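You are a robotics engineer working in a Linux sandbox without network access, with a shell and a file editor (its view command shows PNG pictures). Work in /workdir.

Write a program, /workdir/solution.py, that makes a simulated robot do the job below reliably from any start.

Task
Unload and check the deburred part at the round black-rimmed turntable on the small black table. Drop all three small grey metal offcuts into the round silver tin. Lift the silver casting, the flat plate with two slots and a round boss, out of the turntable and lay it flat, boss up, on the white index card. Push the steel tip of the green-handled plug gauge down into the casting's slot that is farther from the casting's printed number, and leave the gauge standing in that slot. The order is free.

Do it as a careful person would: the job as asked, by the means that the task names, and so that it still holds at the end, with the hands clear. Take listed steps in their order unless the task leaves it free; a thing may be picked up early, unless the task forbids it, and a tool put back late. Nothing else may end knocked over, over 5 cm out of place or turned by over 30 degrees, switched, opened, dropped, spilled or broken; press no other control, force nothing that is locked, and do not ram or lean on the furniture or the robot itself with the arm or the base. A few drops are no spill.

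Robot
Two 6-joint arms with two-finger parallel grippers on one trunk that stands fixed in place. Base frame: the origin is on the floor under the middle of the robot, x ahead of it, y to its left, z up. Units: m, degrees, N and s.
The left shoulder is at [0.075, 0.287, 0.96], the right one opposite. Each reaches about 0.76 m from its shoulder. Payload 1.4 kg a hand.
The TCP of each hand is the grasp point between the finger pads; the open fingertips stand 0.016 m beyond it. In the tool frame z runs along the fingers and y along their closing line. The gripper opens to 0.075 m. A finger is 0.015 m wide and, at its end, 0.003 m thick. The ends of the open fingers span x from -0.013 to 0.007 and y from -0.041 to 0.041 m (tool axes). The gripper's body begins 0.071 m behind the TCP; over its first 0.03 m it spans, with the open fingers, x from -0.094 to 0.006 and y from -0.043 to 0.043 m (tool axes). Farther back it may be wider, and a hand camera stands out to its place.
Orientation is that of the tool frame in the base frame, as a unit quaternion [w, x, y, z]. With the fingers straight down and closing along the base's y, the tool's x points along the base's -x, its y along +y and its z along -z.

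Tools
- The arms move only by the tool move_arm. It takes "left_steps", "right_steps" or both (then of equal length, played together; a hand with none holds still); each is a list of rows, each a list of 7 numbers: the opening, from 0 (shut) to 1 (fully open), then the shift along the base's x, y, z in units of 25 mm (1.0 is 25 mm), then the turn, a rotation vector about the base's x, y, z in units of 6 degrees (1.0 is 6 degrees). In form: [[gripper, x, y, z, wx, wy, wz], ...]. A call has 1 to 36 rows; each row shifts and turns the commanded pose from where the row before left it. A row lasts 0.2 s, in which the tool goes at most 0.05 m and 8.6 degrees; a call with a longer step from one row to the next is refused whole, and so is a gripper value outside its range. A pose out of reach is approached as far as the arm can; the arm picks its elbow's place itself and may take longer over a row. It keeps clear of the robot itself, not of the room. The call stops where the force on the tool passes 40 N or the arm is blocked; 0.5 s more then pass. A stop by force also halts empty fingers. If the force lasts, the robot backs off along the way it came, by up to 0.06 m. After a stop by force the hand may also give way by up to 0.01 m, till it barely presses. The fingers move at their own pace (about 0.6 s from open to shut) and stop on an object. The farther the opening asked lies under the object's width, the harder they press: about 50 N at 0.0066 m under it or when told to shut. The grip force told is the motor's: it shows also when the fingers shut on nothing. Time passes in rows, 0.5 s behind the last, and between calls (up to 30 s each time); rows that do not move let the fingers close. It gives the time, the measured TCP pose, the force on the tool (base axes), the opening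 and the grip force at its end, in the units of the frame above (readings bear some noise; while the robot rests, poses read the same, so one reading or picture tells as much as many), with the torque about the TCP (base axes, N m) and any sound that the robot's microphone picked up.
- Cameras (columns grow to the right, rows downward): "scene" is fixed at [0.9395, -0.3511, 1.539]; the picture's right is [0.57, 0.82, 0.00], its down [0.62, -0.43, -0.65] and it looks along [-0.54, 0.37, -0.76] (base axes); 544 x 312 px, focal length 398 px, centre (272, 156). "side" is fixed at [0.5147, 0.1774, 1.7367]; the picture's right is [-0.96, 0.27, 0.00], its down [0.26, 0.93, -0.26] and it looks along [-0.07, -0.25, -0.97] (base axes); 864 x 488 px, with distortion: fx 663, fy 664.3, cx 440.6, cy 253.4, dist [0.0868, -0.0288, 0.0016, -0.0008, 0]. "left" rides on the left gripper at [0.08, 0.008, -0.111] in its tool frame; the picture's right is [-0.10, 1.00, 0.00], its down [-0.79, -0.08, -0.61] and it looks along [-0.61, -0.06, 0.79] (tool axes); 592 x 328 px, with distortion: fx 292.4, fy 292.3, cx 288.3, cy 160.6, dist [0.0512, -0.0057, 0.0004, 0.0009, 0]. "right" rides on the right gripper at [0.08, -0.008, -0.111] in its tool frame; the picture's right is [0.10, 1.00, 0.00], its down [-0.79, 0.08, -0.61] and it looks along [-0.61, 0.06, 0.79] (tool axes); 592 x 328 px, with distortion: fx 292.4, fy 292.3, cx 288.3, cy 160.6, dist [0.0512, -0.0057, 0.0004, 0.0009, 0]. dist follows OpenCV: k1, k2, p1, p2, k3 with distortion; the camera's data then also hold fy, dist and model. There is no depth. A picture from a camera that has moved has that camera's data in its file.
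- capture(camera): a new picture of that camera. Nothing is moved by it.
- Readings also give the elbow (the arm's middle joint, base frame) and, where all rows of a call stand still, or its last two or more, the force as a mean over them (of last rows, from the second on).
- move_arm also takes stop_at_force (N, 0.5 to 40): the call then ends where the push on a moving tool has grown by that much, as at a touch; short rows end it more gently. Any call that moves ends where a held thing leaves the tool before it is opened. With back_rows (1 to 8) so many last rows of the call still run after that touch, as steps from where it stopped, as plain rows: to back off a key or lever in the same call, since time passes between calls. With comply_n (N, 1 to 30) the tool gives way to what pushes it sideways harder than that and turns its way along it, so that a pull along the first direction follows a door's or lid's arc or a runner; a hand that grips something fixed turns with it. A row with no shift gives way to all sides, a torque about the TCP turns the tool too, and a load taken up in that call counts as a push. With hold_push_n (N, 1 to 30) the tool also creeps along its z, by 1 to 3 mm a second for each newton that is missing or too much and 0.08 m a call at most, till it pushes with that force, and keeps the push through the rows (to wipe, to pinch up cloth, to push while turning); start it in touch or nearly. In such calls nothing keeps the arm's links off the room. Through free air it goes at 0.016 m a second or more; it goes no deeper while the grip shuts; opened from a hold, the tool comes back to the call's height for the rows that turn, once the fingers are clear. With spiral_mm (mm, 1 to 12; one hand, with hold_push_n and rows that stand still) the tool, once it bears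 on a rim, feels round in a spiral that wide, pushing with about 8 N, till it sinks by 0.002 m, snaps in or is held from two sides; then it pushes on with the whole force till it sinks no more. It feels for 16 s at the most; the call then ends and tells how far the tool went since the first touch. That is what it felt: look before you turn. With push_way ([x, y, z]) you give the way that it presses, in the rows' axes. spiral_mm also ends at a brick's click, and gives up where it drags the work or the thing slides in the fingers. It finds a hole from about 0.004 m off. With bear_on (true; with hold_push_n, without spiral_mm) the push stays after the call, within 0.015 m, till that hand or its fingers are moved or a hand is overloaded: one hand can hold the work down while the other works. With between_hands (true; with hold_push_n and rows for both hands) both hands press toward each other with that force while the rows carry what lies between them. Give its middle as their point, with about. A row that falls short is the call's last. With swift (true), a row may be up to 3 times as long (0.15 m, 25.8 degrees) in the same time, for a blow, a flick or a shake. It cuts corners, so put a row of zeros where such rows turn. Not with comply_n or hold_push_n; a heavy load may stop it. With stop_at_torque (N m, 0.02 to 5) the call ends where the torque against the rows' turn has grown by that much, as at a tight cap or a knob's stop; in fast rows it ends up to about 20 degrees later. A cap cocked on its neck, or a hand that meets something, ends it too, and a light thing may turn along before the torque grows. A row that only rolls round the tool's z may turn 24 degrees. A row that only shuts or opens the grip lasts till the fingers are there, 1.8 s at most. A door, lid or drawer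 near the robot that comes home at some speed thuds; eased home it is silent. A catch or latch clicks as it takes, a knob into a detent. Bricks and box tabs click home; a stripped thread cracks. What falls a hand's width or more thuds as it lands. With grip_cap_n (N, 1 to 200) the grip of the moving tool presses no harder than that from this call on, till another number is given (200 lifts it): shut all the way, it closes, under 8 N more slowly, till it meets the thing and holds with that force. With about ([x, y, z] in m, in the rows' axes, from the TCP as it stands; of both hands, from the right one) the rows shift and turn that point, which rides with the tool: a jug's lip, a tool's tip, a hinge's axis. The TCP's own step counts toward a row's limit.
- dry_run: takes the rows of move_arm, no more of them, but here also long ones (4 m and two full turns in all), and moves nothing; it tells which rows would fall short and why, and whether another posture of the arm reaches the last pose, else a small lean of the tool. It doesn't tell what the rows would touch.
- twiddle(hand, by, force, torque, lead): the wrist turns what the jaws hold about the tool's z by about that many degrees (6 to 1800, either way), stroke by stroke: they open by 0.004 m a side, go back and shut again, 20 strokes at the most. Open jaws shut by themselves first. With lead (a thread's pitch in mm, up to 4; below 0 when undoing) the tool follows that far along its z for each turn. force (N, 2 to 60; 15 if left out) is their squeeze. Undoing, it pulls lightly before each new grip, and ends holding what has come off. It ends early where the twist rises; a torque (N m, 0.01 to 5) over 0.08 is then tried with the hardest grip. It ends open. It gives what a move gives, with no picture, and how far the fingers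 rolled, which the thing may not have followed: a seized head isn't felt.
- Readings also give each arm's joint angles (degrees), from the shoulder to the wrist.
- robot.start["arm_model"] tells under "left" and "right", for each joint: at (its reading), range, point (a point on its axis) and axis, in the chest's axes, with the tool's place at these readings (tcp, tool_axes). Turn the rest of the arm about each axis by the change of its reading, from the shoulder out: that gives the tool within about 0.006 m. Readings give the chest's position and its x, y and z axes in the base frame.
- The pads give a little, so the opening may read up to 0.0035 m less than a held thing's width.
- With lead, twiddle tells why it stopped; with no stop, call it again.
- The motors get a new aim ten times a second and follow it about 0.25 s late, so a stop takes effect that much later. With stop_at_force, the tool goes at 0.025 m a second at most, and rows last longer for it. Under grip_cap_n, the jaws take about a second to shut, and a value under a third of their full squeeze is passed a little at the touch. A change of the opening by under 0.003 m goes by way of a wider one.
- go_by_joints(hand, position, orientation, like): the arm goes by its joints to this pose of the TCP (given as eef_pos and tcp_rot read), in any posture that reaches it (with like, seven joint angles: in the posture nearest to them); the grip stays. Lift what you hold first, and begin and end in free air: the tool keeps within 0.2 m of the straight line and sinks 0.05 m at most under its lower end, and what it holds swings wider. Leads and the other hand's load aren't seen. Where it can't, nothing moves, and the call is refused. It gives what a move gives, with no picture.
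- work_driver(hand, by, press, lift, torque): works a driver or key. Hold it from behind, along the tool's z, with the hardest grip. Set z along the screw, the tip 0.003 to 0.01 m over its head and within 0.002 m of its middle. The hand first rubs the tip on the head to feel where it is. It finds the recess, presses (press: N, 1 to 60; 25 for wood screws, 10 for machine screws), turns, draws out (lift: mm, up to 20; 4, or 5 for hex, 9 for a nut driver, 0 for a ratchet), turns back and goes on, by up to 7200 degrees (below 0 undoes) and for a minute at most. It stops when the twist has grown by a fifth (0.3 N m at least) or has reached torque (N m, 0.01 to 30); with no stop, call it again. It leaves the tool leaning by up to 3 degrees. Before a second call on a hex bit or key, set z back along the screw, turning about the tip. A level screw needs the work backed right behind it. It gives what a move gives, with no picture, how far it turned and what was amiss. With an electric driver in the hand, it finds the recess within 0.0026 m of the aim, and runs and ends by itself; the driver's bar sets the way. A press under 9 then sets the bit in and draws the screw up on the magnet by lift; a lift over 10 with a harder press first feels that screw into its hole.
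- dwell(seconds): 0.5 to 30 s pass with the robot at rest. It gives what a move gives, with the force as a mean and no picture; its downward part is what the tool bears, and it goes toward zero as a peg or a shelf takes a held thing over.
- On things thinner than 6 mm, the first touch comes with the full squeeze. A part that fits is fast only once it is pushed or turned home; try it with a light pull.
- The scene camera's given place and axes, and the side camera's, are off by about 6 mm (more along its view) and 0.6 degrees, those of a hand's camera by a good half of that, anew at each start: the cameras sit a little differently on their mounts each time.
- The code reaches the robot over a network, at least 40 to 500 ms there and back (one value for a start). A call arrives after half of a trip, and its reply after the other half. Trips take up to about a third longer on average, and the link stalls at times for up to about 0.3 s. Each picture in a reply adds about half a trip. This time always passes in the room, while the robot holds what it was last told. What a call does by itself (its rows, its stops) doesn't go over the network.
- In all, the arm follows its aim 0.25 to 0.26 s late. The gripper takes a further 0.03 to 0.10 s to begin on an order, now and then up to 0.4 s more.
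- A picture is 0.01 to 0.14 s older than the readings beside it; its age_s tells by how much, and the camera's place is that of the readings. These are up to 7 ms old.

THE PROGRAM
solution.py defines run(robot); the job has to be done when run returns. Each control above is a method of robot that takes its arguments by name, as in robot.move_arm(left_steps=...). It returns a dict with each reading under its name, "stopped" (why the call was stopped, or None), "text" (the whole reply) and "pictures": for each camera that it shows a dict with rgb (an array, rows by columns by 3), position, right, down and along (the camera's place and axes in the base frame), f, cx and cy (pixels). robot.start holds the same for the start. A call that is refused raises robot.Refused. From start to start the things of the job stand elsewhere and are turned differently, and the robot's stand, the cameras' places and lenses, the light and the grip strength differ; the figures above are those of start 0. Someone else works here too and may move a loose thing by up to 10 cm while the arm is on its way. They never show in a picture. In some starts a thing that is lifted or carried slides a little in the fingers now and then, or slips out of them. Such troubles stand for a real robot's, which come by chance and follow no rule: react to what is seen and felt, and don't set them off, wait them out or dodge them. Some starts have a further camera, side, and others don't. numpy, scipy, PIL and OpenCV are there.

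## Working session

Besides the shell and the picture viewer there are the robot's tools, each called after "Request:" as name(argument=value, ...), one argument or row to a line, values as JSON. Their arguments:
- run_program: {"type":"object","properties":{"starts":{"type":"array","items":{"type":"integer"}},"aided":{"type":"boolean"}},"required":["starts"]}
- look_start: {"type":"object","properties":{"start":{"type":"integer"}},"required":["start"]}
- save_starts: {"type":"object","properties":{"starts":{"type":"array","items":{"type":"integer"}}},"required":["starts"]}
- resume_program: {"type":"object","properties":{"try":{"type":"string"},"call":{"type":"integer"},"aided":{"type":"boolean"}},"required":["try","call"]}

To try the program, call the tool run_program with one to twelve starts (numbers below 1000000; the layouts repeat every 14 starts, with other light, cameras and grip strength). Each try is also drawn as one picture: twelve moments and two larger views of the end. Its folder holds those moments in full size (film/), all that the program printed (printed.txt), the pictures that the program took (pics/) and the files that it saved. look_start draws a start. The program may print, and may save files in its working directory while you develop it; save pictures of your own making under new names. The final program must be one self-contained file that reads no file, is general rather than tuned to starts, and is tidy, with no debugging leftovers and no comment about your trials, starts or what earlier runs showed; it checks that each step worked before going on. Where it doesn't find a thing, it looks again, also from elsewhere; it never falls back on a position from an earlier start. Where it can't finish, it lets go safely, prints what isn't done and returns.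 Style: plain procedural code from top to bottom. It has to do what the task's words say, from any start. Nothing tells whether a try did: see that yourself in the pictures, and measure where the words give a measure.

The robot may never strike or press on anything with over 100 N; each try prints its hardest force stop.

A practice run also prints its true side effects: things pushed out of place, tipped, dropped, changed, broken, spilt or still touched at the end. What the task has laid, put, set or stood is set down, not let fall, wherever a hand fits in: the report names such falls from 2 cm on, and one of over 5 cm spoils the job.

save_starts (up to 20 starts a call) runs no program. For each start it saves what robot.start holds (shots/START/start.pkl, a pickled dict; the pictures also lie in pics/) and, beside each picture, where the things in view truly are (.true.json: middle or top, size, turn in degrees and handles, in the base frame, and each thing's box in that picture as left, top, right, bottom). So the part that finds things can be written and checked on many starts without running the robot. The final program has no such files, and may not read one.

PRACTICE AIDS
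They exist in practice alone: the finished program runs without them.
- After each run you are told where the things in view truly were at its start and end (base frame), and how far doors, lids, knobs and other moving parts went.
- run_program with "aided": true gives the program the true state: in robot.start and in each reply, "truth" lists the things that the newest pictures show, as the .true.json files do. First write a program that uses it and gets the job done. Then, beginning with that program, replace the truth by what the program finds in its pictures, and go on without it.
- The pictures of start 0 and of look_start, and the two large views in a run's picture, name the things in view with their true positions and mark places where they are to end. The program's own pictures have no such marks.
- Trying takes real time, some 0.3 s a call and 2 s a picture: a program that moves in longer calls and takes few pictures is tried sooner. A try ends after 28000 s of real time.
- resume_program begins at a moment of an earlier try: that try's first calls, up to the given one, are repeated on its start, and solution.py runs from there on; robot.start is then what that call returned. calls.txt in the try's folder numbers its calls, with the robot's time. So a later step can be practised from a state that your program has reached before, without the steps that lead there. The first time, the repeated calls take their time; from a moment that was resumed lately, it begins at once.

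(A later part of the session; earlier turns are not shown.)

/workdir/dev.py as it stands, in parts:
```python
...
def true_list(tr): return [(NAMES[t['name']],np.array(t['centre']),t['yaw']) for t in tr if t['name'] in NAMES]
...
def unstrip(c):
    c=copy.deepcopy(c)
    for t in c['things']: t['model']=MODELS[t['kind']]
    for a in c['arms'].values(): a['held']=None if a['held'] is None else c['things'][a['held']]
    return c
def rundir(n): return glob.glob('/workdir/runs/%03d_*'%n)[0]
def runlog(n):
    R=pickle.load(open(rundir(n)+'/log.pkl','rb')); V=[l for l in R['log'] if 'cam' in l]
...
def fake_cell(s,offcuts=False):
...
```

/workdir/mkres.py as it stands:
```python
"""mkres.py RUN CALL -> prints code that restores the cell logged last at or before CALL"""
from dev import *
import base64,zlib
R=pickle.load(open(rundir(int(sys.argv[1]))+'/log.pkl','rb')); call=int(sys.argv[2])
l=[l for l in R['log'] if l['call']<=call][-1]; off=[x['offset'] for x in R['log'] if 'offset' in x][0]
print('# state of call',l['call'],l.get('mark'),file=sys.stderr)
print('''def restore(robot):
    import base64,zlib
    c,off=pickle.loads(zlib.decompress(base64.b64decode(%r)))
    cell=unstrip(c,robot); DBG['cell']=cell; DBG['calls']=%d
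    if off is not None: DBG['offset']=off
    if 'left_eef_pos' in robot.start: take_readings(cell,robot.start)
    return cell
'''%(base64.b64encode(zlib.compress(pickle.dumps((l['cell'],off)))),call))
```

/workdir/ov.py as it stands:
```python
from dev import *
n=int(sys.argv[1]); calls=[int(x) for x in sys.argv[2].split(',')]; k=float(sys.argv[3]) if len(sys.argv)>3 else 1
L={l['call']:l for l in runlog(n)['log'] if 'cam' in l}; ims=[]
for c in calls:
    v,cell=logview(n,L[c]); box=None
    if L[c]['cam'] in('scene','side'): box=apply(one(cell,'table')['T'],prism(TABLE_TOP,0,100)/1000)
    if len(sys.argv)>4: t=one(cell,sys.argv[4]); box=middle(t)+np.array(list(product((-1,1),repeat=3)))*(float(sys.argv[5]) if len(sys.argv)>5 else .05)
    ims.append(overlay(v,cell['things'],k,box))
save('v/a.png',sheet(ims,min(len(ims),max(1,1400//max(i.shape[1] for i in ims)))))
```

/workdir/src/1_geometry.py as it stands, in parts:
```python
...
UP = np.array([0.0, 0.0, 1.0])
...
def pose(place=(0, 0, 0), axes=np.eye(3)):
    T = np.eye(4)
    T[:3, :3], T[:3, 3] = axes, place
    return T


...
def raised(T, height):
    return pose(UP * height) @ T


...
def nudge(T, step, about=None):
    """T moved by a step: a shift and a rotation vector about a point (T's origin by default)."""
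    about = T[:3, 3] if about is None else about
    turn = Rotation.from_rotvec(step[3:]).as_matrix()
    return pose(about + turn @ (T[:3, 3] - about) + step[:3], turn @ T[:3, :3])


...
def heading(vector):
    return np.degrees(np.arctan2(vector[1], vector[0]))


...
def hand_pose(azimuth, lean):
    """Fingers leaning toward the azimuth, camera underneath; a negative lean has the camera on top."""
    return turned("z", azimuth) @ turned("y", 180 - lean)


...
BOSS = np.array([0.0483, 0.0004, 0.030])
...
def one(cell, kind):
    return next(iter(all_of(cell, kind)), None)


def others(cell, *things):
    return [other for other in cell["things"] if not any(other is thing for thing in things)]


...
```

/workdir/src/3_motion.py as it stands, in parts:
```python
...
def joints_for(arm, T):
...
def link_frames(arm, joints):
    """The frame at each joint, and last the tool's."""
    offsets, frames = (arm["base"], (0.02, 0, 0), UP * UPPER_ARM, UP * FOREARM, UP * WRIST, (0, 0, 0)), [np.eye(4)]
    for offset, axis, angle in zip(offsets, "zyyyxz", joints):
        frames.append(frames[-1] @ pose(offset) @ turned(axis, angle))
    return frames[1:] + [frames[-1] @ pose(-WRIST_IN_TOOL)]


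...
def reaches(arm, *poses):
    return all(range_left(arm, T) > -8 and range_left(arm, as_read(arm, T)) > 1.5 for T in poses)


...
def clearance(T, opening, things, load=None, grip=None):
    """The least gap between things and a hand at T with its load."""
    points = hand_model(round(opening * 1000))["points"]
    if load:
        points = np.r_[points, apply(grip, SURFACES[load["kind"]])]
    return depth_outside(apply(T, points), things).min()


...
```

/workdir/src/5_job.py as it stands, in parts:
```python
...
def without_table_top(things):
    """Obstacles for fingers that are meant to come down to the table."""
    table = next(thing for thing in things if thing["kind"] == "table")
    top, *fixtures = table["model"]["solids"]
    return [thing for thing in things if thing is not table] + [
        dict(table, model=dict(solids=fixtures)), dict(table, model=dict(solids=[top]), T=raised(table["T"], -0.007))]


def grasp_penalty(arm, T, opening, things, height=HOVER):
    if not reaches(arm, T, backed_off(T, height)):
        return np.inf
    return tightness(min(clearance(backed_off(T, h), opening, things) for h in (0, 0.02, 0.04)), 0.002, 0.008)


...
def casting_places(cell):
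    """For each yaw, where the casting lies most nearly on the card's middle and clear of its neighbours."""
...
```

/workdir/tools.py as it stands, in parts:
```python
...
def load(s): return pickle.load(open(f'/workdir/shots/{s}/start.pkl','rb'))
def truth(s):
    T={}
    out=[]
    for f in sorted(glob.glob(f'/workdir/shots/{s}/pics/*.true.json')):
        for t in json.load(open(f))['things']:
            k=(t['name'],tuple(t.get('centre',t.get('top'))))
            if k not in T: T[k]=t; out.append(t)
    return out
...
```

```bash
cd /workdir && for s in 9 11; do echo == $s; sed -n '/>> place_casting/,$p' runs/008_start$s/dbg.txt | grep -v "view " | cut -c1-220; done; echo; grep -n "tin" runs/008_start1/dbg.txt | grep -v view | cut -c1-160
```

```text
== 9
[62]  >> place_casting
[62]   plan_casting_grasp 9.7s ['left', '[546.  71. 826.] az -57 lean 49 side 3']
[64]   travel right True n 1 to [ 370. -141.  839.] miss [-0.3 -0.6 -0.2] [-0.1 -0.1  0. ] F [-0.9  0.9 -1.4] w 74.8
[65]    travel left True n 1 to [534.  88. 871.] miss [-0.5  2.2 -2.5] [0.2 0.4 0.5] F [-6.5  2.3  0.5] w 23.7
[70]    move_straight left True n 1 to [541.  78. 846.] miss [ 1.6 -0.   1.3] [-0.4 -0.3  0.2] F [-7.6  1.9  1.1] w 65.3
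[73]    move_straight left True n 2 to [546.  71. 826.] miss [ 0.5 -0.4 -0.4] [ 0.4 -0.1 -0.1] F [-0.1  0.2  1.8] w 65.3
[73]   approach -> True
[74]   close_on casting True w 39.1 err[-0.4 -1.3 -1.3] yaw -135/-135.0 tilt 3.3/3 F [-0.5  0.6  3.2]
[80]   move_straight left True n 6 to [541.  72. 846.] miss [-7.5  2.5 -3.9] [ 0.8  2.2 -0. ] F [ 4.6 -1.5 -8. ] w 38.3
[84]   measure_load False sup ['0.16/435', '0.26/33', '0.29/115', '0.63/81'] err[ 2.9 -4.4  6.3] yaw -135/-132.0 tilt 3.3/20 grip [-0.  0.  0.] [ 0. -0.  0.] w 38.3
[84]   >> set_down_casting
[84]    plan_casting_place 4.5s ['[ 529. -128.  776.] az -8 lean 50 side 0']
[86]    travel left True n 2 to [ 529. -128.  856.] miss [-4.2 -2.2 -4.4] [ 0.6  1.  -0.5] F [ 0.9 -1.1 -8.7] w 38.2
[90]    measure_load False sup ['0.35/161', '0.13/435', '0.28/90', '0.47/47'] err[ 5.4 -2.2  6.3] yaw -85/-83.0 tilt 1.1/24 grip [-0.  0.  0.] [ 0. -0.  0.] w 38.2
[90]    plan_casting_place 3.8s ['[ 529. -128.  776.] az -8 lean 50 side 0']
[92]    travel left True n 2 to [ 529. -128.  856.] miss [-3.   1.6 -5.5] [0.6 0.7 0.5] F [ 6.1 -6.4 -5.9] w 38.2
[96]    measure_load True sup ['0.48/166', '0.38/421', '0.33/82', '0.74/45'] err[ 2.1 -0.3  2. ] yaw -82/-82.0 tilt 9.8/25 grip [ 2.8 -2.3  2.5] [ 1.  -9.2 -6.2] w 38.2
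[96]    plan_casting_place 4.3s ['[ 502. -121.  773.] az -26 lean 40 side 5']
[97]    move_straight left True n 1 to [ 502. -121.  785.] miss [0.7 1.6 2.7] [0.3 0.1 0.6] F [-3.9  4.  -4.1] w 38.2
[99]    measure_load True sup ['0.25/198', '0.80/350'] err[-2.5  2.3 -3.1] yaw -98/-100.0 tilt 14.0/17 grip [0.3 3.6 3.7] [ -5.9 -13.6   1.2] w 38.2
[100]    move_straight left True n 1 to [ 506. -124.  772.] miss [-8.  10.2  3.2] [-0.3 -1.5 -0.3] F [-4.8  4.  -2.4] w 38.2
[100]   set_down_casting -> True
[102]   move_straight left True n 1 to [ 496. -112.  835.] miss [13.4 -9.5 37.5] [-3.  -4.5 -0.4] F [ 7.7 -7.   0.8] w 65.1
[106]  place_casting -> None
[106]  clock 219s real 434s cpu 93s
== 11
[22]  >> place_casting
[22]   plan_casting_grasp 17.2s ['left', '[615.   2. 826.] az 4 lean 48 side 2']
[23]   travel right True n 1 to [ 546. -326.  841.] miss [ 0.1 -1.4 -0.4] [-0.9 -0.3  0.4] F [-10.7   4.1  -0.5] w 75.0
[24]    travel left True n 1 to [595.  -0. 871.] miss [2.  1.7 1.2] [-0.1 -0.1 -0.1] F [ 5.8 -5.   1.8] w 74.8
[29]    move_straight left True n 1 to [606.   1. 846.] miss [-1.5 -1.7  0.3] [-0.3  0.1 -0.3] F [-2.1  0.2  1.7] w 65.2
[33]    move_straight left True n 3 to [615.   2. 827.] miss [-0.8  0.5 -0.2] [0.  0.4 0.1] F [-5.1  4.  -0.7] w 65.2
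[33]   approach -> True
[34]   close_on casting True w 39.2 err[-0.9 -1.  -0.3] yaw -135/-135.0 tilt 3.6/3 F [ 0.3 -0.4  0.5]
[37]   move_straight left True n 3 to [609.   5. 845.] miss [-5.2  2.2 -1.5] [ 0.5  1.5 -0.1] F [ 7.9 -3.8 -6.4] w 38.8
[41]   measure_load True sup ['0.70/271', '0.74/83', '0.82/117', '0.70/37'] err[-0.  -0.2  0.5] yaw -136/-137.0 tilt 12.9/13 grip [ 7.6 -0.1  4. ] [ 2.  13.4  1.3] w 38.8
[41]   >> set_down_casting
[41]    plan_casting_place 4.6s ['[ 513. -151.  775.] az -14 lean 58 side 0']
[44]    travel left True n 3 to [ 513. -151.  855.] miss [-2.8  3.1 -5.9] [ 0.9  1.4 -0.1] F [ 5.  -5.5 -8.2] w 38.5
[48]    measure_load False sup ['0.10/137', '-0.01/270', '0.17/105', '0.12/101'] err[ 3.6  1.  22. ] yaw -155/-153.0 tilt 1.5/34 grip [0. 0. 0.] [-0.  0.  0.] w 38.5
[48]    plan_casting_place 5.6s ['[ 513. -151.  775.] az -14 lean 58 side 0']
[49]    travel left True n 1 to [ 513. -151.  855.] miss [-3.8  3.  -3.1] [ 1.2  1.3 -0.1] F [ 2.9 -4.5 -8. ] w 38.5
[53]    measure_load False sup ['0.14/139', '-0.01/270', '0.18/105', '0.12/101'] err[ 4.8  1.5 22.4] yaw -155/-153.0 tilt 1.7/34 grip [0. 0. 0.] [-0.  0.  0.] w 38.5
[53]    plan_casting_place 4.5s ['[ 513. -151.  775.] az -14 lean 58 side 0']
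[54]    travel left True n 1 to [ 513. -151.  855.] miss [-3.9  3.6 -2.8] [ 1.6  1.3 -0.2] F [ 10.6 -12.2  -8.5] w 38.5
[58]    measure_load False sup ['0.15/140', '-0.01/270', '0.17/105', '0.08/101'] err[ 4.4  0.4 21.8] yaw -155/-153.0 tilt 2.0/35 grip [0. 0. 0.] [-0.  0.  0.] w 38.5
[58]    plan_casting_place 4.7s ['[ 513. -151.  775.] az -14 lean 58 side 0']
[63]    travel left True n 5 to [ 513. -151.  855.] miss [-2.5  3.6 -1.9] [1.3 1.2 0.1] F [-4.2  4.9 -5. ] w 38.5
[67]    measure_load False sup ['0.14/139', '-0.01/270', '0.20/105', '0.10/101'] err[ 3.7  1.1 20.8] yaw -155/-153.0 tilt 1.8/35 grip [0. 0. 0.] [-0.  0.  0.] w 38.5
[67]    plan_casting_place 3.8s ['[ 513. -151.  775.] az -14 lean 58 side 0']
[73]    travel left True n 6 to [ 513. -151.  855.] miss [-3.3  5.3 -4.7] [ 1.8  1.3 -0. ] F [ 3.3 -4.6 -6.9] w 38.5
[77]    measure_load False sup ['0.14/140', '-0.00/270', '0.17/105', '0.09/100'] err[ 3.8 -0.5 22.3] yaw -155/-153.0 tilt 2.2/35 grip [0. 0. 0.] [-0.  0.  0.] w 38.5
[77]    plan_casting_place 5.0s ['[ 513. -151.  775.] az -14 lean 58 side 0']
[80]    move_straight left True n 3 to [ 513. -151.  787.] miss [-1.4  0.7 -2.7] [ 0.4  0.9 -0.2] F [-2.6  3.3 -6.1] w 38.5
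[82]    measure_load True sup ['0.87/174', '0.66/268'] err[-0.3  0.1 -0.1] yaw -159/-159.0 tilt 3.7/4 grip [ 2.5 -2.7  2.4] [3.  2.7 1.6] w 38.5
[83]    move_straight left True n 1 to [ 512. -151.  772.] miss [-2.  -5.6  5.4] [-1.4  1.  -1.3] F [-4.2  4.2  0.9] w 38.5
[83]   set_down_casting -> True
[85]   move_straight left True n 1 to [ 492. -156.  838.] miss [12.5 -9.1 39.2] [-4.  -3.9  0.4] F [ 3.1 -3.1 -1.4] w 65.3
[89]  place_casting -> None
[89]  clock 227s real 458s cpu 121s

15:[10]    . casting [690. 140. 819.] sure 0.87 err[-0.1 -1.  -0.3] yaw -136/-135.0 tilt 4.1/3
16:[10]    . tin [536.  59. 765.] sure 0.77 err[-27.7   2.8  -0.1] yaw -0/-133.0 tilt 0.1/0
28:[15]    MISSING tin err[-27.7   2.8  -0.1] yaw -0/-133.0 tilt 0.1/0
29:[15]    find_again tin True err[0.6 0.1 0.1] yaw 0/-133.0 tilt 0.1/0
45:[38]   drop_in_tin -> True
60:[56]   drop_in_tin -> True
75:[70]     . casting [689. 140. 818.] sure 0.87 err[-0.8 -1.2 -0.5] yaw -135/-135.0 tilt 3.8/3
76:[70]     . tin [564.  56. 765.] sure 0.77 err[ 0.7  0.4 -0.3] yaw -4/-133.0 tilt 0.2/0
94:[87]   drop_in_tin -> True
96:[87]  >> place_casting
97:[87]   plan_casting_grasp 5.9s ['left', '[654. 105. 826.] az -50 lean 60 side 4']
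106:[99]   close_on casting True w 39.8 err[-1.1  0.6 -0.2] yaw -135/-135.0 tilt 3.9/3 F [ 3.8 -0.7 -0.2]
111:[109]   >> set_down_casting
112:[109]    plan_casting_place 4.4s ['[ 584. -107.  774.] az -35 lean 47 side -1']
117:[115]    plan_casting_place 4.8s ['[ 584. -107.  774.] az -34 lean 48 side -1']
123:[121]   set_down_casting -> True
127:[127]  place_casting -> None
```

View /workdir/runs/008_start1/film.png

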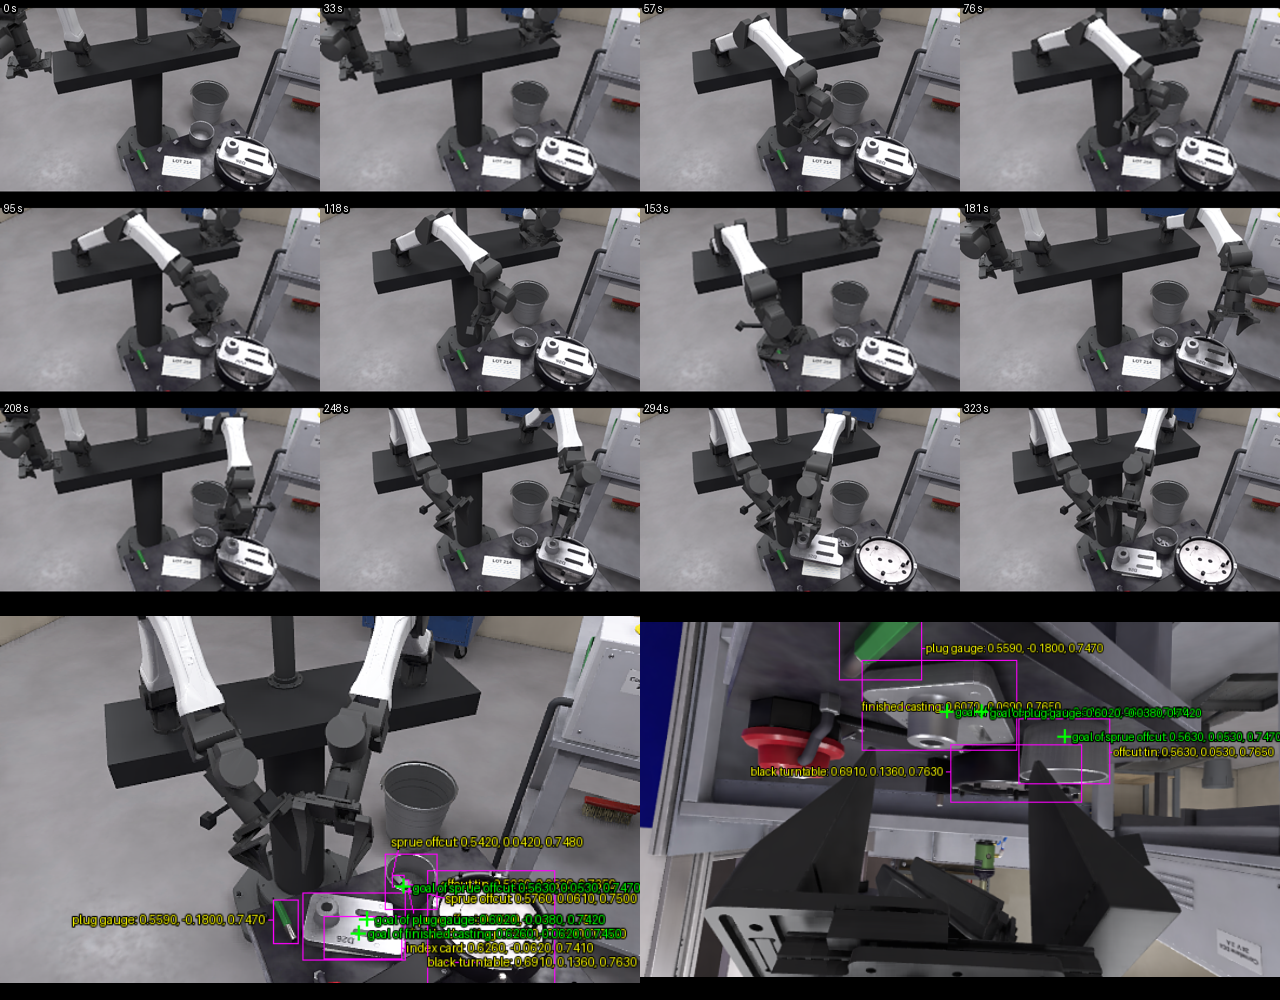

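```bash
cd /workdir && python3 - <<'E'
import re
s=open('dev.py').read()
s=s.replace("def rundir(n): return glob.glob('/workdir/runs/%03d_*'%n)[0]","def rundir(n):\n    n=str(n).split(':'); return glob.glob('/workdir/runs/%03d_start%s'%(int(n[0]),n[1] if len(n)>1 else '*'))[0]")
open('dev.py','w').write(s)
s=open('ov.py').read().replace("n=int(sys.argv[1])","n=sys.argv[1]"); open('ov.py','w').write(s)
s=open('mkres.py').read().replace("rundir(int(sys.argv[1]))","rundir(sys.argv[1])"); open('mkres.py','w').write(s)
E
cat > t10.py <<'E'
from dev import *
for s in range(14):
    tr=truth(s); print(s,[(k,p[:2].round(3),y) for k,p,y in true_list(tr) if k in('casting','card','gauge','tin')])
for run,lo in (('8:1',95),('8:9',70),('8:11',30)):
    R=pickle.load(open(rundir(run)+'/log.pkl','rb')); print(run)
    arm=dict(side='left',base=np.array([.06,.3,.96]))
    import re
    cmd=None
    for c,k,r in R['moves']:
        w,x,y,z=r['left_tcp_rot']; T=pose(r['left_eef_pos'],Rotation.from_quat([x,y,z,w]).as_matrix())
        if cmd is None: cmd=unstrip(R['log'][0]['cell'])['arms']['left']['command']
        for row in k.get('left_steps',[]): cmd=nudge(cmd,np.r_[np.array(row[1:4])*.025,np.radians(np.array(row[4:])*6)])
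        if c>=lo and 'left_steps' in k:
            q=joints_for(arm,T); fr=np.array(link_frames(arm,q)[:6]); ax=fr[range(6),:3,[2,1,1,1,0,2]]; tq=-np.cross(ax,T[:3,3]-fr[:,:3,3])[:,2]
            print(c,len(k['left_steps']),'q',q.round(1),'lead',(joints_for(arm,cmd)-q).round(2),'lever',tq.round(2),'F',r['left_wrist_force'],'w',r['left_gripper_width'],r['left_gripper_force'])
E
python3 t10.py | cut -c1-250
```

```text
0 [('tin', array([ 0.5 , -0.05]), -135.0), ('casting', array([0.65, 0.03]), -135.0), ('card', array([ 0.57, -0.17]), -85.0), ('gauge', array([ 0.52, -0.29]), -85.0)]
1 [('tin', array([0.53, 0.05]), -135.0), ('casting', array([0.69, 0.14]), -135.0), ('card', array([ 0.62, -0.06]), 63.0), ('gauge', array([ 0.56, -0.18]), -85.0)]
2 [('tin', array([ 0.46, -0.02]), -135.0), ('casting', array([0.62, 0.07]), -135.0), ('card', array([ 0.54, -0.13]), -85.0), ('gauge', array([ 0.49, -0.25]), -85.0)]
3 [('tin', array([0.46, 0.05]), -135.0), ('casting', array([0.62, 0.14]), -135.0), ('card', array([ 0.54, -0.06]), -85.0), ('gauge', array([ 0.49, -0.18]), -85.0)]
4 [('tin', array([ 0.46, -0.02]), -135.0), ('casting', array([0.62, 0.07]), -135.0), ('card', array([ 0.54, -0.13]), -85.0), ('gauge', array([ 0.49, -0.25]), -85.0)]
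5 [('tin', array([0.5 , 0.02]), -135.0), ('casting', array([0.65, 0.1 ]), -135.0), ('card', array([ 0.58, -0.06]), -117.0), ('gauge', array([ 0.52, -0.22]), -85.0)]
6 [('tin', array([ 0.53, -0.02]), -135.0), ('casting', array([0.69, 0.07]), -135.0), ('card', array([ 0.61, -0.13]), -85.0), ('gauge', array([ 0.56, -0.25]), -85.0)]
7 [('tin', array([0.53, 0.05]), -135.0), ('casting', array([0.69, 0.14]), -135.0), ('card', array([ 0.61, -0.06]), -85.0), ('gauge', array([ 0.56, -0.18]), -85.0)]
8 [('tin', array([0.5 , 0.09]), -135.0), ('casting', array([0.65, 0.17]), -135.0), ('card', array([ 0.62, -0.02]), 102.0), ('gauge', array([ 0.52, -0.14]), -85.0)]
9 [('tin', array([0.43, 0.02]), -135.0), ('casting', array([0.58, 0.1 ]), -135.0), ('card', array([ 0.53, -0.06]), -61.0), ('gauge', array([ 0.45, -0.22]), -85.0)]
10 [('tin', array([0.5 , 0.09]), -135.0), ('casting', array([0.65, 0.17]), -135.0), ('card', array([ 0.57, -0.03]), -85.0), ('gauge', array([ 0.52, -0.14]), -85.0)]
11 [('tin', array([ 0.5 , -0.05]), -135.0), ('casting', array([0.65, 0.03]), -135.0), ('card', array([ 0.59, -0.16]), -126.0), ('gauge', array([ 0.52, -0.29]), -85.0)]
12 [('tin', array([ 0.46, -0.02]), -135.0), ('casting', array([0.62, 0.07]), -135.0), ('card', array([ 0.56, -0.12]), 109.0), ('gauge', array([ 0.49, -0.25]), -85.0)]
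13 [('tin', array([ 0.53, -0.02]), -135.0), ('casting', array([0.69, 0.07]), -135.0), ('card', array([ 0.64, -0.12]), 115.0), ('gauge', array([ 0.56, -0.25]), -85.0)]
8:1
95 5 q [-11.5  51.9  64.5   9.6  31.1  23.9] lead [-0.25  0.62  0.45 -0.89 -0.39 -0.31] lever [ 0.    0.59  0.38  0.16 -0.04 -0.  ] F [-2.4, 0.9, 1.3] w 0.0652 0.1
97 5 q [-12.7  56.2  60.8   8.   29.9  23. ] lead [-0.33  0.47  0.34 -0.82 -0.71 -0.41] lever [ 0.    0.61  0.39  0.16 -0.04 -0.  ] F [-0.4, 0.8, 0.3] w 0.0652 0.0
98 3 q [-12.8  56.2  61.4   8.3  29.5  22.9] lead [-0.27 -0.63  0.78 -0.12 -0.57 -0.38] lever [ 0.    0.6   0.38  0.16 -0.04 -0.  ] F [3.4, -0.1, -0.4] w 0.0652 0.1
99 1 q [-12.9  56.1  61.5   8.1  28.8  22.7] lead [-0.2  -0.57  0.62  0.1   0.05 -0.26] lever [ 0.    0.6   0.38  0.16 -0.04 -0.  ] F [3.8, -0.7, -0.2] w 0.0398 51.4
100 8 q [-12.6  55.3  61.   11.3  28.4  23.1] lead [-0.06 -3.03 -0.47  1.13  0.51 -0.8 ] lever [ 0.    0.6   0.38  0.16 -0.04 -0.  ] F [5.2, -2.4, -8.3] w 0.0398 52.3
101 7 q [-12.9  54.2  60.1  14.8  27.6  22.1] lead [-0.3  -4.29 -0.27 -1.11  1.6  -0.14] lever [ 0.    0.6   0.38  0.15 -0.04 -0.  ] F [4.0, -1.1, -8.7] w 0.0399 51.7
102 6 q [-13.2  52.8  61.5  14.9  29.2  22. ] lead [ 0.01 -4.15 -0.68 -3.68  1.27  1.26] lever [ 0.    0.59  0.38  0.15 -0.04 -0.  ] F [7.8, -1.8, -8.5] w 0.0399 52.0
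103 6 q [-13.1  53.1  61.3  15.1  28.9  22.1] lead [ 0.15 -1.67 -2.08 -6.1   0.51  1.83] lever [ 0.    0.59  0.38  0.15 -0.04 -0.  ] F [-11.3, 1.9, -3.1] w 0.0399 52.2
104 6 q [-13.   52.8  60.5  15.9  28.8  22.8] lead [ 0.26 -4.09 -2.32 -6.94  0.61  1.75] lever [ 0.    0.59  0.38  0.15 -0.04 -0.  ] F [-0.9, -0.4, -8.1] w 0.0399 51.7
105 5 q [-12.6  53.2  59.6  16.   29.3  22.1] lead [ 0.04 -1.96 -1.74 -7.05  0.81  0.99] lever [ 0.    0.6   0.38  0.15 -0.04 -0.  ] F [-5.9, 1.2, -4.9] w 0.0399 52.2
110 13 q [-38.6  69.3  22.7  43.    0.9  -3.8] lead [-0.39 -1.76 -2.89 -4.   -1.3   0.44] lever [ 0.    0.64  0.39  0.14 -0.    0.  ] F [5.4, -4.2, -7.0] w 0.0399 51.9
111 5 q [-38.7  70.4  19.9  44.   -0.7  -4.3] lead [-0.31 -2.67 -1.29 -5.71 -1.48  0.46] lever [ 0.    0.64  0.39  0.14 -0.    0.  ] F [-14.7, 12.5, -6.6] w 0.0399 51.6
116 8 q [-39.2  72.3  30.9  29.9  -3.3  -5.2] lead [-0.25 -1.95 -0.55 -5.75 -1.54  0.61] lever [0.   0.64 0.39 0.15 0.   0.  ] F [7.3, -5.1, -5.3] w 0.0398 52.3
117 3 q [-38.9  72.4  31.4  28.5  -3.3  -4.6] lead [-0.14 -1.88 -0.96 -4.37 -1.56  1.28] lever [0.   0.64 0.39 0.15 0.   0.  ] F [-6.2, 6.9, -4.0] w 0.0398 52.3
118 3 q [-39.2  72.7  30.7  28.8  -3.7  -5.3] lead [-0.22 -2.08 -0.96 -4.71 -1.22  0.75] lever [0.   0.65 0.39 0.15 0.   0.  ] F [4.3, -3.8, -5.5] w 0.0398 51.6
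121 10 q [-39.   68.9  44.8  11.2  -3.3  -3.6] lead [-0.1  -3.13 -0.08 -5.62 -0.45  0.91] lever [0.   0.65 0.4  0.17 0.   0.  ] F [6.3, -6.5, -7.2] w 0.0398 51.6
122 1 q [-39.1  68.2  44.6   6.8  -3.8  -3.6] lead [ 0.03 -2.39  0.05 -1.31  0.01  0.83] lever [0.   0.66 0.42 0.19 0.   0.  ] F [3.5, -3.0, -3.4] w 0.0645 0.2
123 7 q [-39.1  54.   55.6   3.9  -3.6  -2.5] lead [-0.27 -0.92  0.06  0.31 -0.61  0.42] lever [0.   0.65 0.44 0.2  0.   0.  ] F [0.9, 1.0, -1.4] w 0.0645 0.0
8:9
70 5 q [-18.6  37.2  83.7  14.3  27.6  26.6] lead [-0.14  0.55 -0.49  0.12  0.2  -0.01] lever [ 0.    0.51  0.35  0.13 -0.04 -0.  ] F [-7.6, 1.9, 1.1] w 0.0653 0.1
72 5 q [-19.4  40.9  81.7  13.3  27.2  26.5] lead [-0.24  0.64 -0.19 -0.2  -0.43  0.05] lever [ 0.    0.52  0.34  0.13 -0.04 -0.  ] F [-8.7, 2.9, 1.5] w 0.0653 0.0
73 2 q [-19.7  41.2  81.8  13.2  26.7  26.9] lead [-0.11  0.5   0.75 -0.44 -0.08  0.42] lever [ 0.    0.52  0.34  0.13 -0.04 -0.  ] F [-0.1, 0.2, 1.8] w 0.0653 0.1
74 1 q [-19.7  41.1  81.9  13.   27.   27. ] lead [-0.13  0.52  0.65 -0.22 -0.4   0.34] lever [ 0.    0.52  0.34  0.13 -0.04 -0.  ] F [-0.5, 0.6, 3.2] w 0.0391 50.3
75 8 q [-19.5  40.   80.8  17.6  26.4  26.8] lead [ 0.05 -3.14 -0.83  0.81  0.24  0.49] lever [ 0.    0.51  0.34  0.12 -0.04 -0.  ] F [3.8, -1.2, -9.1] w 0.0384 50.1
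76 7 q [-19.6  37.8  80.4  21.2  26.2  26.7] lead [-0.09 -3.35 -1.04 -2.26  1.11  0.62] lever [ 0.    0.51  0.34  0.12 -0.04  0.  ] F [3.0, -1.8, -9.2] w 0.0383 50.1
77 5 q [-19.6  37.8  80.4  20.8  27.   26.6] lead [-0.   -3.49 -1.3  -5.1   1.2   0.95] lever [ 0.    0.51  0.34  0.12 -0.04  0.  ] F [5.0, -1.9, -8.5] w 0.0383 49.6
78 5 q [-19.6  37.8  80.4  20.3  27.7  26.7] lead [-0.15 -3.55 -1.61 -5.75  0.53  1.17] lever [ 0.    0.51  0.35  0.12 -0.04  0.  ] F [3.3, -1.0, -7.5] w 0.0383 50.3
79 4 q [-19.7  37.6  80.4  20.8  26.8  26.9] lead [-0.07 -3.52 -1.84 -6.24  0.3   1.19] lever [ 0.    0.51  0.35  0.12 -0.04  0.  ] F [-1.0, 0.1, -7.8] w 0.0383 50.0
80 5 q [-19.7  37.6  79.9  20.8  27.   27. ] lead [ 0.03 -3.47 -1.61 -6.27  0.59  1.17] lever [ 0.    0.51  0.35  0.12 -0.04  0.  ] F [4.6, -1.5, -8.0] w 0.0383 50.1
85 14 q [-47.7  65.   30.3  44.2 -25.7 -30.7] lead [-0.45 -1.76 -1.83 -3.65 -2.62  0.14] lever [0.   0.61 0.37 0.12 0.04 0.  ] F [-13.4, 16.7, -6.8] w 0.0382 49.9
86 5 q [-48.3  64.9  28.6  44.7 -28.3 -30.8] lead [-0.13 -4.7  -0.31 -4.79 -2.98  1.32] lever [0.   0.62 0.38 0.13 0.04 0.  ] F [0.9, -1.1, -8.7] w 0.0382 49.9
91 3 q [-48.1  63.4  32.2  42.8 -28.5 -30.5] lead [ 0.11 -3.79 -1.37 -3.41 -3.16  1.18] lever [0.   0.61 0.38 0.12 0.04 0.  ] F [8.1, -9.3, -6.5] w 0.0382 50.0
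92 4 q [-48.1  64.5  29.8  44.1 -29.  -31.4] lead [ 0.26 -2.07 -1.37 -3.46 -2.8   0.88] lever [0.   0.61 0.38 0.13 0.05 0.  ] F [6.1, -6.4, -5.9] w 0.0382 50.1
97 11 q [-47.1  65.1  39.7  37.2 -16.6 -15.5] lead [ 0.19 -2.04 -0.32 -4.18 -1.66  1.68] lever [ 0.    0.6   0.36  0.11  0.03 -0.  ] F [-3.9, 4.0, -4.1] w 0.0382 49.3
100 16 q [-44.5  84.    0.   68.1  -7.7 -15.2] lead [ 0.29 -2.95  1.23 -2.69 -0.96  1.05] lever [0.   0.59 0.33 0.08 0.01 0.  ] F [-4.8, 4.0, -2.4] w 0.0382 49.8
101 1 q [-44.4  82.1   2.2  65.5  -8.2 -14.7] lead [ 0.15 -1.03 -0.95 -0.1  -0.48  0.55] lever [0.   0.6  0.33 0.08 0.01 0.  ] F [1.2, -0.8, -4.3] w 0.0651 0.1
102 8 q [-44.6  68.2  13.5  62.6  -8.6 -14.1] lead [-0.19 -1.67  1.74 -1.17 -0.1  -0.01] lever [0.   0.6  0.36 0.11 0.01 0.  ] F [7.7, -7.0, 0.8] w 0.0651 0.0
8:11
31 5 q [-33.5  68.6  27.5  44.1 -26.7 -26.4] lead [ 0.18  0.98 -0.59  0.18  0.13  0.38] lever [ 0.    0.61  0.37  0.12  0.04 -0.  ] F [-1.2, 1.4, 0.3] w 0.0652 0.1
32 2 q [-33.5  68.5  28.   43.2 -26.5 -25.9] lead [ 0.14 -0.71 -0.02  0.42  0.2   0.03] lever [ 0.    0.62  0.37  0.12  0.04 -0.  ] F [9.6, -9.1, 0.6] w 0.0652 0.0
33 2 q [-33.5  68.5  27.2  44.6 -26.4 -26.5] lead [ 0.13 -1.    0.73 -0.41  0.11 -0.06] lever [ 0.    0.61  0.37  0.12  0.04 -0.  ] F [-5.1, 4.0, -0.7] w 0.0652 0.1
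34 1 q [-33.5  68.6  27.2  44.6 -26.3 -26.6] lead [ 0.13 -1.03  0.76 -0.36  0.01 -0.04] lever [ 0.    0.61  0.37  0.12  0.04 -0.  ] F [0.3, -0.4, 0.5] w 0.0392 56.1
35 8 q [-33.3  69.1  23.2  50.  -25.2 -27.5] lead [-0.05 -2.68 -1.23 -0.1  -1.63  0.92] lever [ 0.    0.61  0.36  0.11  0.04 -0.  ] F [0.7, -0.5, -7.7] w 0.0392 56.0
36 6 q [-33.2  68.8  22.7  53.  -25.3 -27.1] lead [-0.29 -4.09 -1.29 -2.82 -2.62  0.72] lever [ 0.    0.6   0.36  0.1   0.04 -0.  ] F [-0.5, 1.6, -8.2] w 0.0392 55.9
37 7 q [-33.5  67.4  22.2  52.3 -25.9 -26.7] lead [-0.3  -4.08 -0.88 -5.01 -3.04  0.91] lever [ 0.    0.61  0.36  0.11  0.04 -0.  ] F [7.9, -3.8, -6.4] w 0.0388 55.7
42 12 q [-50.9  58.5  47.9  23.7 -30.6 -22.3] lead [-0.29 -0.77 -2.14 -4.55 -1.7   1.02] lever [ 0.    0.61  0.39  0.15  0.05 -0.  ] F [0.7, 0.7, -3.8] w 0.0385 56.3
43 5 q [-51.   59.4  46.   24.  -29.5 -21.9] lead [-0.19 -1.24 -2.73 -4.85 -1.26  0.74] lever [ 0.    0.62  0.39  0.15  0.04 -0.  ] F [-3.9, 5.8, -5.4] w 0.0385 56.2
44 4 q [-50.7  59.2  45.6  24.4 -28.7 -22.4] lead [-0.01 -3.91 -2.48 -5.3  -1.83  0.34] lever [0.   0.62 0.39 0.15 0.04 0.  ] F [5.0, -5.5, -8.2] w 0.0385 55.2
49 3 q [-50.6  59.1  45.2  25.1 -28.7 -22.3] lead [ 0.02 -3.92 -2.08 -5.88 -2.24  0.98] lever [0.   0.62 0.39 0.15 0.04 0.  ] F [2.9, -4.5, -8.0] w 0.0385 55.7
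54 3 q [-50.5  59.   45.2  25.3 -28.5 -21.8] lead [ 0.04 -3.91 -1.56 -6.17 -2.41  0.86] lever [0.   0.62 0.39 0.15 0.04 0.  ] F [10.6, -12.2, -8.5] w 0.0385 55.9
59 3 q [-50.5  58.7  46.4  24.5 -28.5 -22.1] lead [ 0.11 -3.75 -1.83 -5.55 -2.47  0.61] lever [0.   0.62 0.39 0.15 0.04 0.  ] F [6.4, -8.5, -7.7] w 0.0385 55.9
60 4 q [-50.5  59.3  45.7  24.7 -28.6 -21.9] lead [ 0.13 -1.74 -1.95 -5.7  -2.44  0.95] lever [0.   0.62 0.39 0.15 0.04 0.  ] F [-10.8, 13.4, -5.2] w 0.0385 55.6
61 4 q [-50.4  59.2  45.4  25.  -28.7 -21.8] lead [ 0.15 -4.25 -0.91 -6.06 -2.42  0.84] lever [0.   0.62 0.39 0.15 0.04 0.  ] F [1.1, -1.0, -7.7] w 0.0385 56.3
62 4 q [-50.4  58.4  47.3  23.7 -28.6 -21.6] lead [ 0.16 -3.71 -2.15 -4.76 -1.99  0.3 ] lever [0.   0.62 0.39 0.15 0.04 0.  ] F [-3.8, 4.7, -7.5] w 0.0385 55.7
63 4 q [-50.4  58.9  45.1  25.3 -28.5 -22. ] lead [ 0.1  -1.82 -1.56 -6.29 -2.5   0.45] lever [0.   0.62 0.4  0.15 0.04 0.  ] F [-4.2, 4.9, -5.0] w 0.0385 55.9
68 3 q [-50.6  58.8  46.1  24.7 -28.6 -21.7] lead [-0.12 -3.78 -1.19 -5.72 -2.53  0.6 ] lever [0.   0.62 0.39 0.15 0.04 0.  ] F [3.1, -2.2, -7.4] w 0.0385 55.9
69 4 q [-50.3  58.9  46.   24.8 -28.7 -22.1] lead [ 0.12 -3.83 -1.12 -5.78 -2.38  0.57] lever [0.   0.62 0.39 0.15 0.04 0.  ] F [-3.4, 3.6, -6.8] w 0.0385 56.0
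70 4 q [-50.5  58.7  46.5  24.1 -28.5 -21.8] lead [-0.09 -3.62 -1.64 -5.17 -2.13  0.66] lever [0.   0.62 0.39 0.15 0.04 0.  ] F [5.7, -8.2, -6.7] w 0.0385 55.9
71 4 q [-50.3  58.9  46.1  24.7 -28.5 -22.1] lead [-0.01 -1.89 -1.98 -5.75 -2.48  0.64] lever [0.   0.62 0.39 0.15 0.04 0.  ] F [-5.8, 5.1, -5.0] w 0.0385 56.1
72 4 q [-50.5  58.9  45.8  25.  -28.5 -21.9] lead [-0.11 -3.69 -1.71 -6.07 -2.54  0.83] lever [0.   0.62 0.39 0.15 0.04 0.  ] F [0.8, -1.6, -7.8] w 0.0385 55.9
73 4 q [-50.4  58.8  45.9  24.9 -28.6 -21.7] lead [-0.01 -3.73 -1.42 -5.9  -2.54  0.63] lever [0.   0.62 0.39 0.15 0.04 0.  ] F [3.3, -4.6, -6.9] w 0.0385 56.0
78 8 q [-50.7  64.1  48.2  13.8 -30.8 -21.6] lead [ 0.04 -0.2  -0.83 -4.46 -0.41  0.33] lever [0.   0.63 0.39 0.16 0.04 0.  ] F [2.7, -3.0, -1.8] w 0.0385 55.9
79 6 q [-50.6  66.1  49.   13.3 -29.  -21.6] lead [ 0.25 -0.54 -1.05 -3.99  0.02 -0.  ] lever [0.   0.62 0.38 0.15 0.04 0.  ] F [-2.7, 2.8, -1.8] w 0.0385 56.2
80 3 q [-50.5  66.   48.2  14.3 -28.3 -22.1] lead [ 0.19 -3.34 -1.22 -4.91 -0.39  0.19] lever [0.   0.62 0.38 0.15 0.04 0.  ] F [-2.6, 3.3, -6.1] w 0.0385 55.8
83 7 q [-51.7  67.7  48.7  10.  -31.8 -24.2] lead [-0.05  0.25 -0.94 -4.23 -2.63  0.83] lever [0.   0.63 0.38 0.16 0.04 0.  ] F [-4.2, 4.2, 0.9] w 0.0385 56.5
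84 1 q [-51.8  67.6  48.6   6.6 -33.7 -23.6] lead [ 0.03  0.29 -0.84 -0.77 -0.74  0.24] lever [0.   0.64 0.39 0.16 0.04 0.  ] F [-2.5, 1.9, 0.7] w 0.0653 0.0
85 8 q [-53.2  55.   57.1   5.4 -35.3 -24.2] lead [-0.3  -1.28  0.52  0.18 -0.17 -0.55] lever [0.   0.63 0.41 0.18 0.04 0.01] F [3.1, -3.1, -1.4] w 0.0653 0.1
```

```bash
cd /workdir
cat > t11.py <<'E'
from dev import *
for s in range(14):
    cell=fake_cell(s); casting=one(cell,'casting'); t0=time.time(); places=casting_places(cell); t1=time.time()-t0
    things=without_table_top(others(cell,casting)+cell['room'])
    print('start',s,'least %.1f'%min(c for c,_ in places),'%.1fs'%t1)
    for arm in cell['arms'].values():
      for az in (-90,90):
        ok=[l for l in range(0,76,5) if grasp_penalty(arm,casting['T']@pose(BOSS+UP*.005)@hand_pose(az,l),.065,things,.04)<9 and reaches(arm,raised(casting['T']@pose(BOSS+UP*.005)@hand_pose(az,l),.035))]
        if not ok: continue
        print('  ',arm['side'],az,'pick leans',ok)
        res=[]
        for c,P in places:
            if c>12: continue
            L=[l for l in range(0,76,5) for T in [P@pose(BOSS+UP*.005)@hand_pose(az,l)] if reaches(arm,T,raised(T,.06)) and clearance(T,.055,things)>.004]
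            if L: res.append((round(c,1),round(heading(P[:3,0])),(L[0],L[-1]),(np.linalg.norm(P[:2,3]-one(cell,'card')['T'][:2,3])*1e3).round()))
        print('     ',sorted(res)[:6])
E
python3 t11.py
```

```text
start 0 least 0.0 3.5s
   left 90 pick leans [45, 50, 55, 60, 65, 70, 75]
      [(0.0, -110, (75, 75), 0.0), (0.1, -115, (65, 75), 2.0), (0.3, -120, (65, 75), 4.0), (0.5, -125, (60, 75), 6.0), (0.8, -135, (55, 65), 9.0), (0.8, -130, (60, 75), 8.0)]
start 1 least 0.0 3.7s
   left 90 pick leans [45, 50, 55, 60, 65, 70, 75]
      [(0.0, -95, (65, 70), 0.0), (0.1, -100, (60, 70), 3.0), (0.5, -105, (55, 75), 7.0), (0.9, -110, (55, 75), 12.0), (1.4, -115, (55, 75), 15.0), (1.8, -120, (50, 75), 17.0)]
start 2 least 0.0 3.8s
   left 90 pick leans [30, 35, 40, 45, 50, 55, 60, 65, 70, 75]
      [(0.0, -110, (55, 75), 0.0), (0.0, -105, (55, 75), 0.0), (0.0, -100, (60, 75), 0.0), (0.0, -95, (65, 75), 0.0), (0.0, -90, (75, 75), 0.0), (0.1, -115, (50, 75), 2.0)]
start 3 least 0.0 4.3s
   left 90 pick leans [25, 30, 35, 40, 45, 50, 55, 60, 65, 70, 75]
      [(0.0, -180, (30, 40), 0.0), (0.0, -175, (30, 40), 0.0), (0.0, -170, (30, 40), 0.0), (0.0, -110, (40, 75), 0.0), (0.0, -105, (40, 75), 0.0), (0.0, -100, (45, 75), 0.0)]
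start 4 least 0.0 3.8s
   left 90 pick leans [30, 35, 40, 45, 50, 55, 60, 65, 70, 75]
      [(0.0, -110, (55, 75), 0.0), (0.0, -105, (55, 75), 0.0), (0.0, -100, (60, 75), 0.0), (0.0, -95, (65, 75), 0.0), (0.0, -90, (75, 75), 0.0), (0.1, -115, (50, 75), 2.0)]
start 5 least 1.0 3.5s
   left 90 pick leans [35, 40, 45, 50, 55, 60, 65, 70, 75]
      [(2.2, -115, (45, 70), 21.0), (2.2, -110, (45, 75), 22.0), (2.2, -105, (50, 75), 20.0), (2.2, -100, (55, 75), 23.0), (2.4, -170, (40, 40), 25.0), (2.5, -165, (35, 40), 22.0)]
start 6 least 0.0 3.6s
   left 90 pick leans [50, 55, 60, 65, 70, 75]
      [(0.0, -115, (65, 75), 0.0), (0.0, -110, (70, 75), 0.0), (0.1, -120, (65, 75), 3.0), (0.4, -125, (60, 75), 6.0), (0.7, -140, (55, 65), 8.0), (0.7, -135, (55, 65), 8.0)]
start 7 least 0.0 3.7s
   left 90 pick leans [45, 50, 55, 60, 65, 70, 75]
      [(0.0, -115, (50, 75), 0.0), (0.0, -110, (55, 75), 0.0), (0.0, -105, (55, 75), 0.0), (0.0, -100, (60, 75), 0.0), (0.0, -95, (60, 75), 0.0), (0.0, -90, (65, 75), 0.0)]
start 8 least 2.0 3.6s
   left 90 pick leans [30, 35, 40, 45, 50, 55, 60, 65, 70, 75]
      [(3.2, -85, (60, 60), 20.0), (4.6, -90, (55, 65), 26.0), (5.8, -95, (50, 65), 32.0), (8.0, -100, (45, 65), 35.0)]
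start 9 least 2.3 3.7s
   left 90 pick leans [20, 25, 30, 35, 40, 45, 50, 55, 60, 65, 70, 75]
      [(2.6, -85, (60, 65), 23.0), (2.8, -90, (55, 65), 21.0), (3.1, -95, (45, 65), 22.0), (3.8, -100, (40, 75), 24.0), (4.4, -105, (35, 75), 26.0), (4.5, 175, (30, 35), 25.0)]
start 10 least 0.0 3.6s
   left 90 pick leans [30, 35, 40, 45, 50, 55, 60, 65, 70, 75]
      [(0.0, -180, (35, 40), 0.0), (0.0, -175, (35, 40), 0.0), (0.0, -170, (35, 40), 0.0), (0.0, -110, (40, 75), 0.0), (0.0, -105, (40, 75), 0.0), (0.0, -100, (45, 75), 0.0)]
start 11 least 0.0 3.9s
   left 90 pick leans [45, 50, 55, 60, 65, 70, 75]
      [(1.2, -110, (75, 75), 13.0), (1.7, -115, (65, 75), 18.0), (2.1, -120, (65, 75), 19.0), (2.4, -125, (60, 75), 23.0), (2.7, -130, (60, 70), 25.0), (3.0, -140, (55, 65), 27.0)]
start 12 least 0.0 3.4s
   left 90 pick leans [30, 35, 40, 45, 50, 55, 60, 65, 70, 75]
      [(0.6, -95, (65, 65), 7.0), (1.2, -100, (60, 70), 11.0), (2.1, -105, (55, 75), 16.0), (2.7, -175, (40, 40), 20.0), (2.9, -110, (50, 75), 20.0), (3.3, -170, (40, 40), 22.0)]
start 13 least 0.2 3.7s
   left 90 pick leans [50, 55, 60, 65, 70, 75]
      [(3.0, -105, (75, 75), 21.0), (4.0, -110, (65, 75), 25.0), (4.7, -115, (60, 75), 28.0), (5.4, -120, (60, 75), 30.0), (5.8, -125, (55, 75), 33.0), (6.4, -130, (50, 70), 37.0)]
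```

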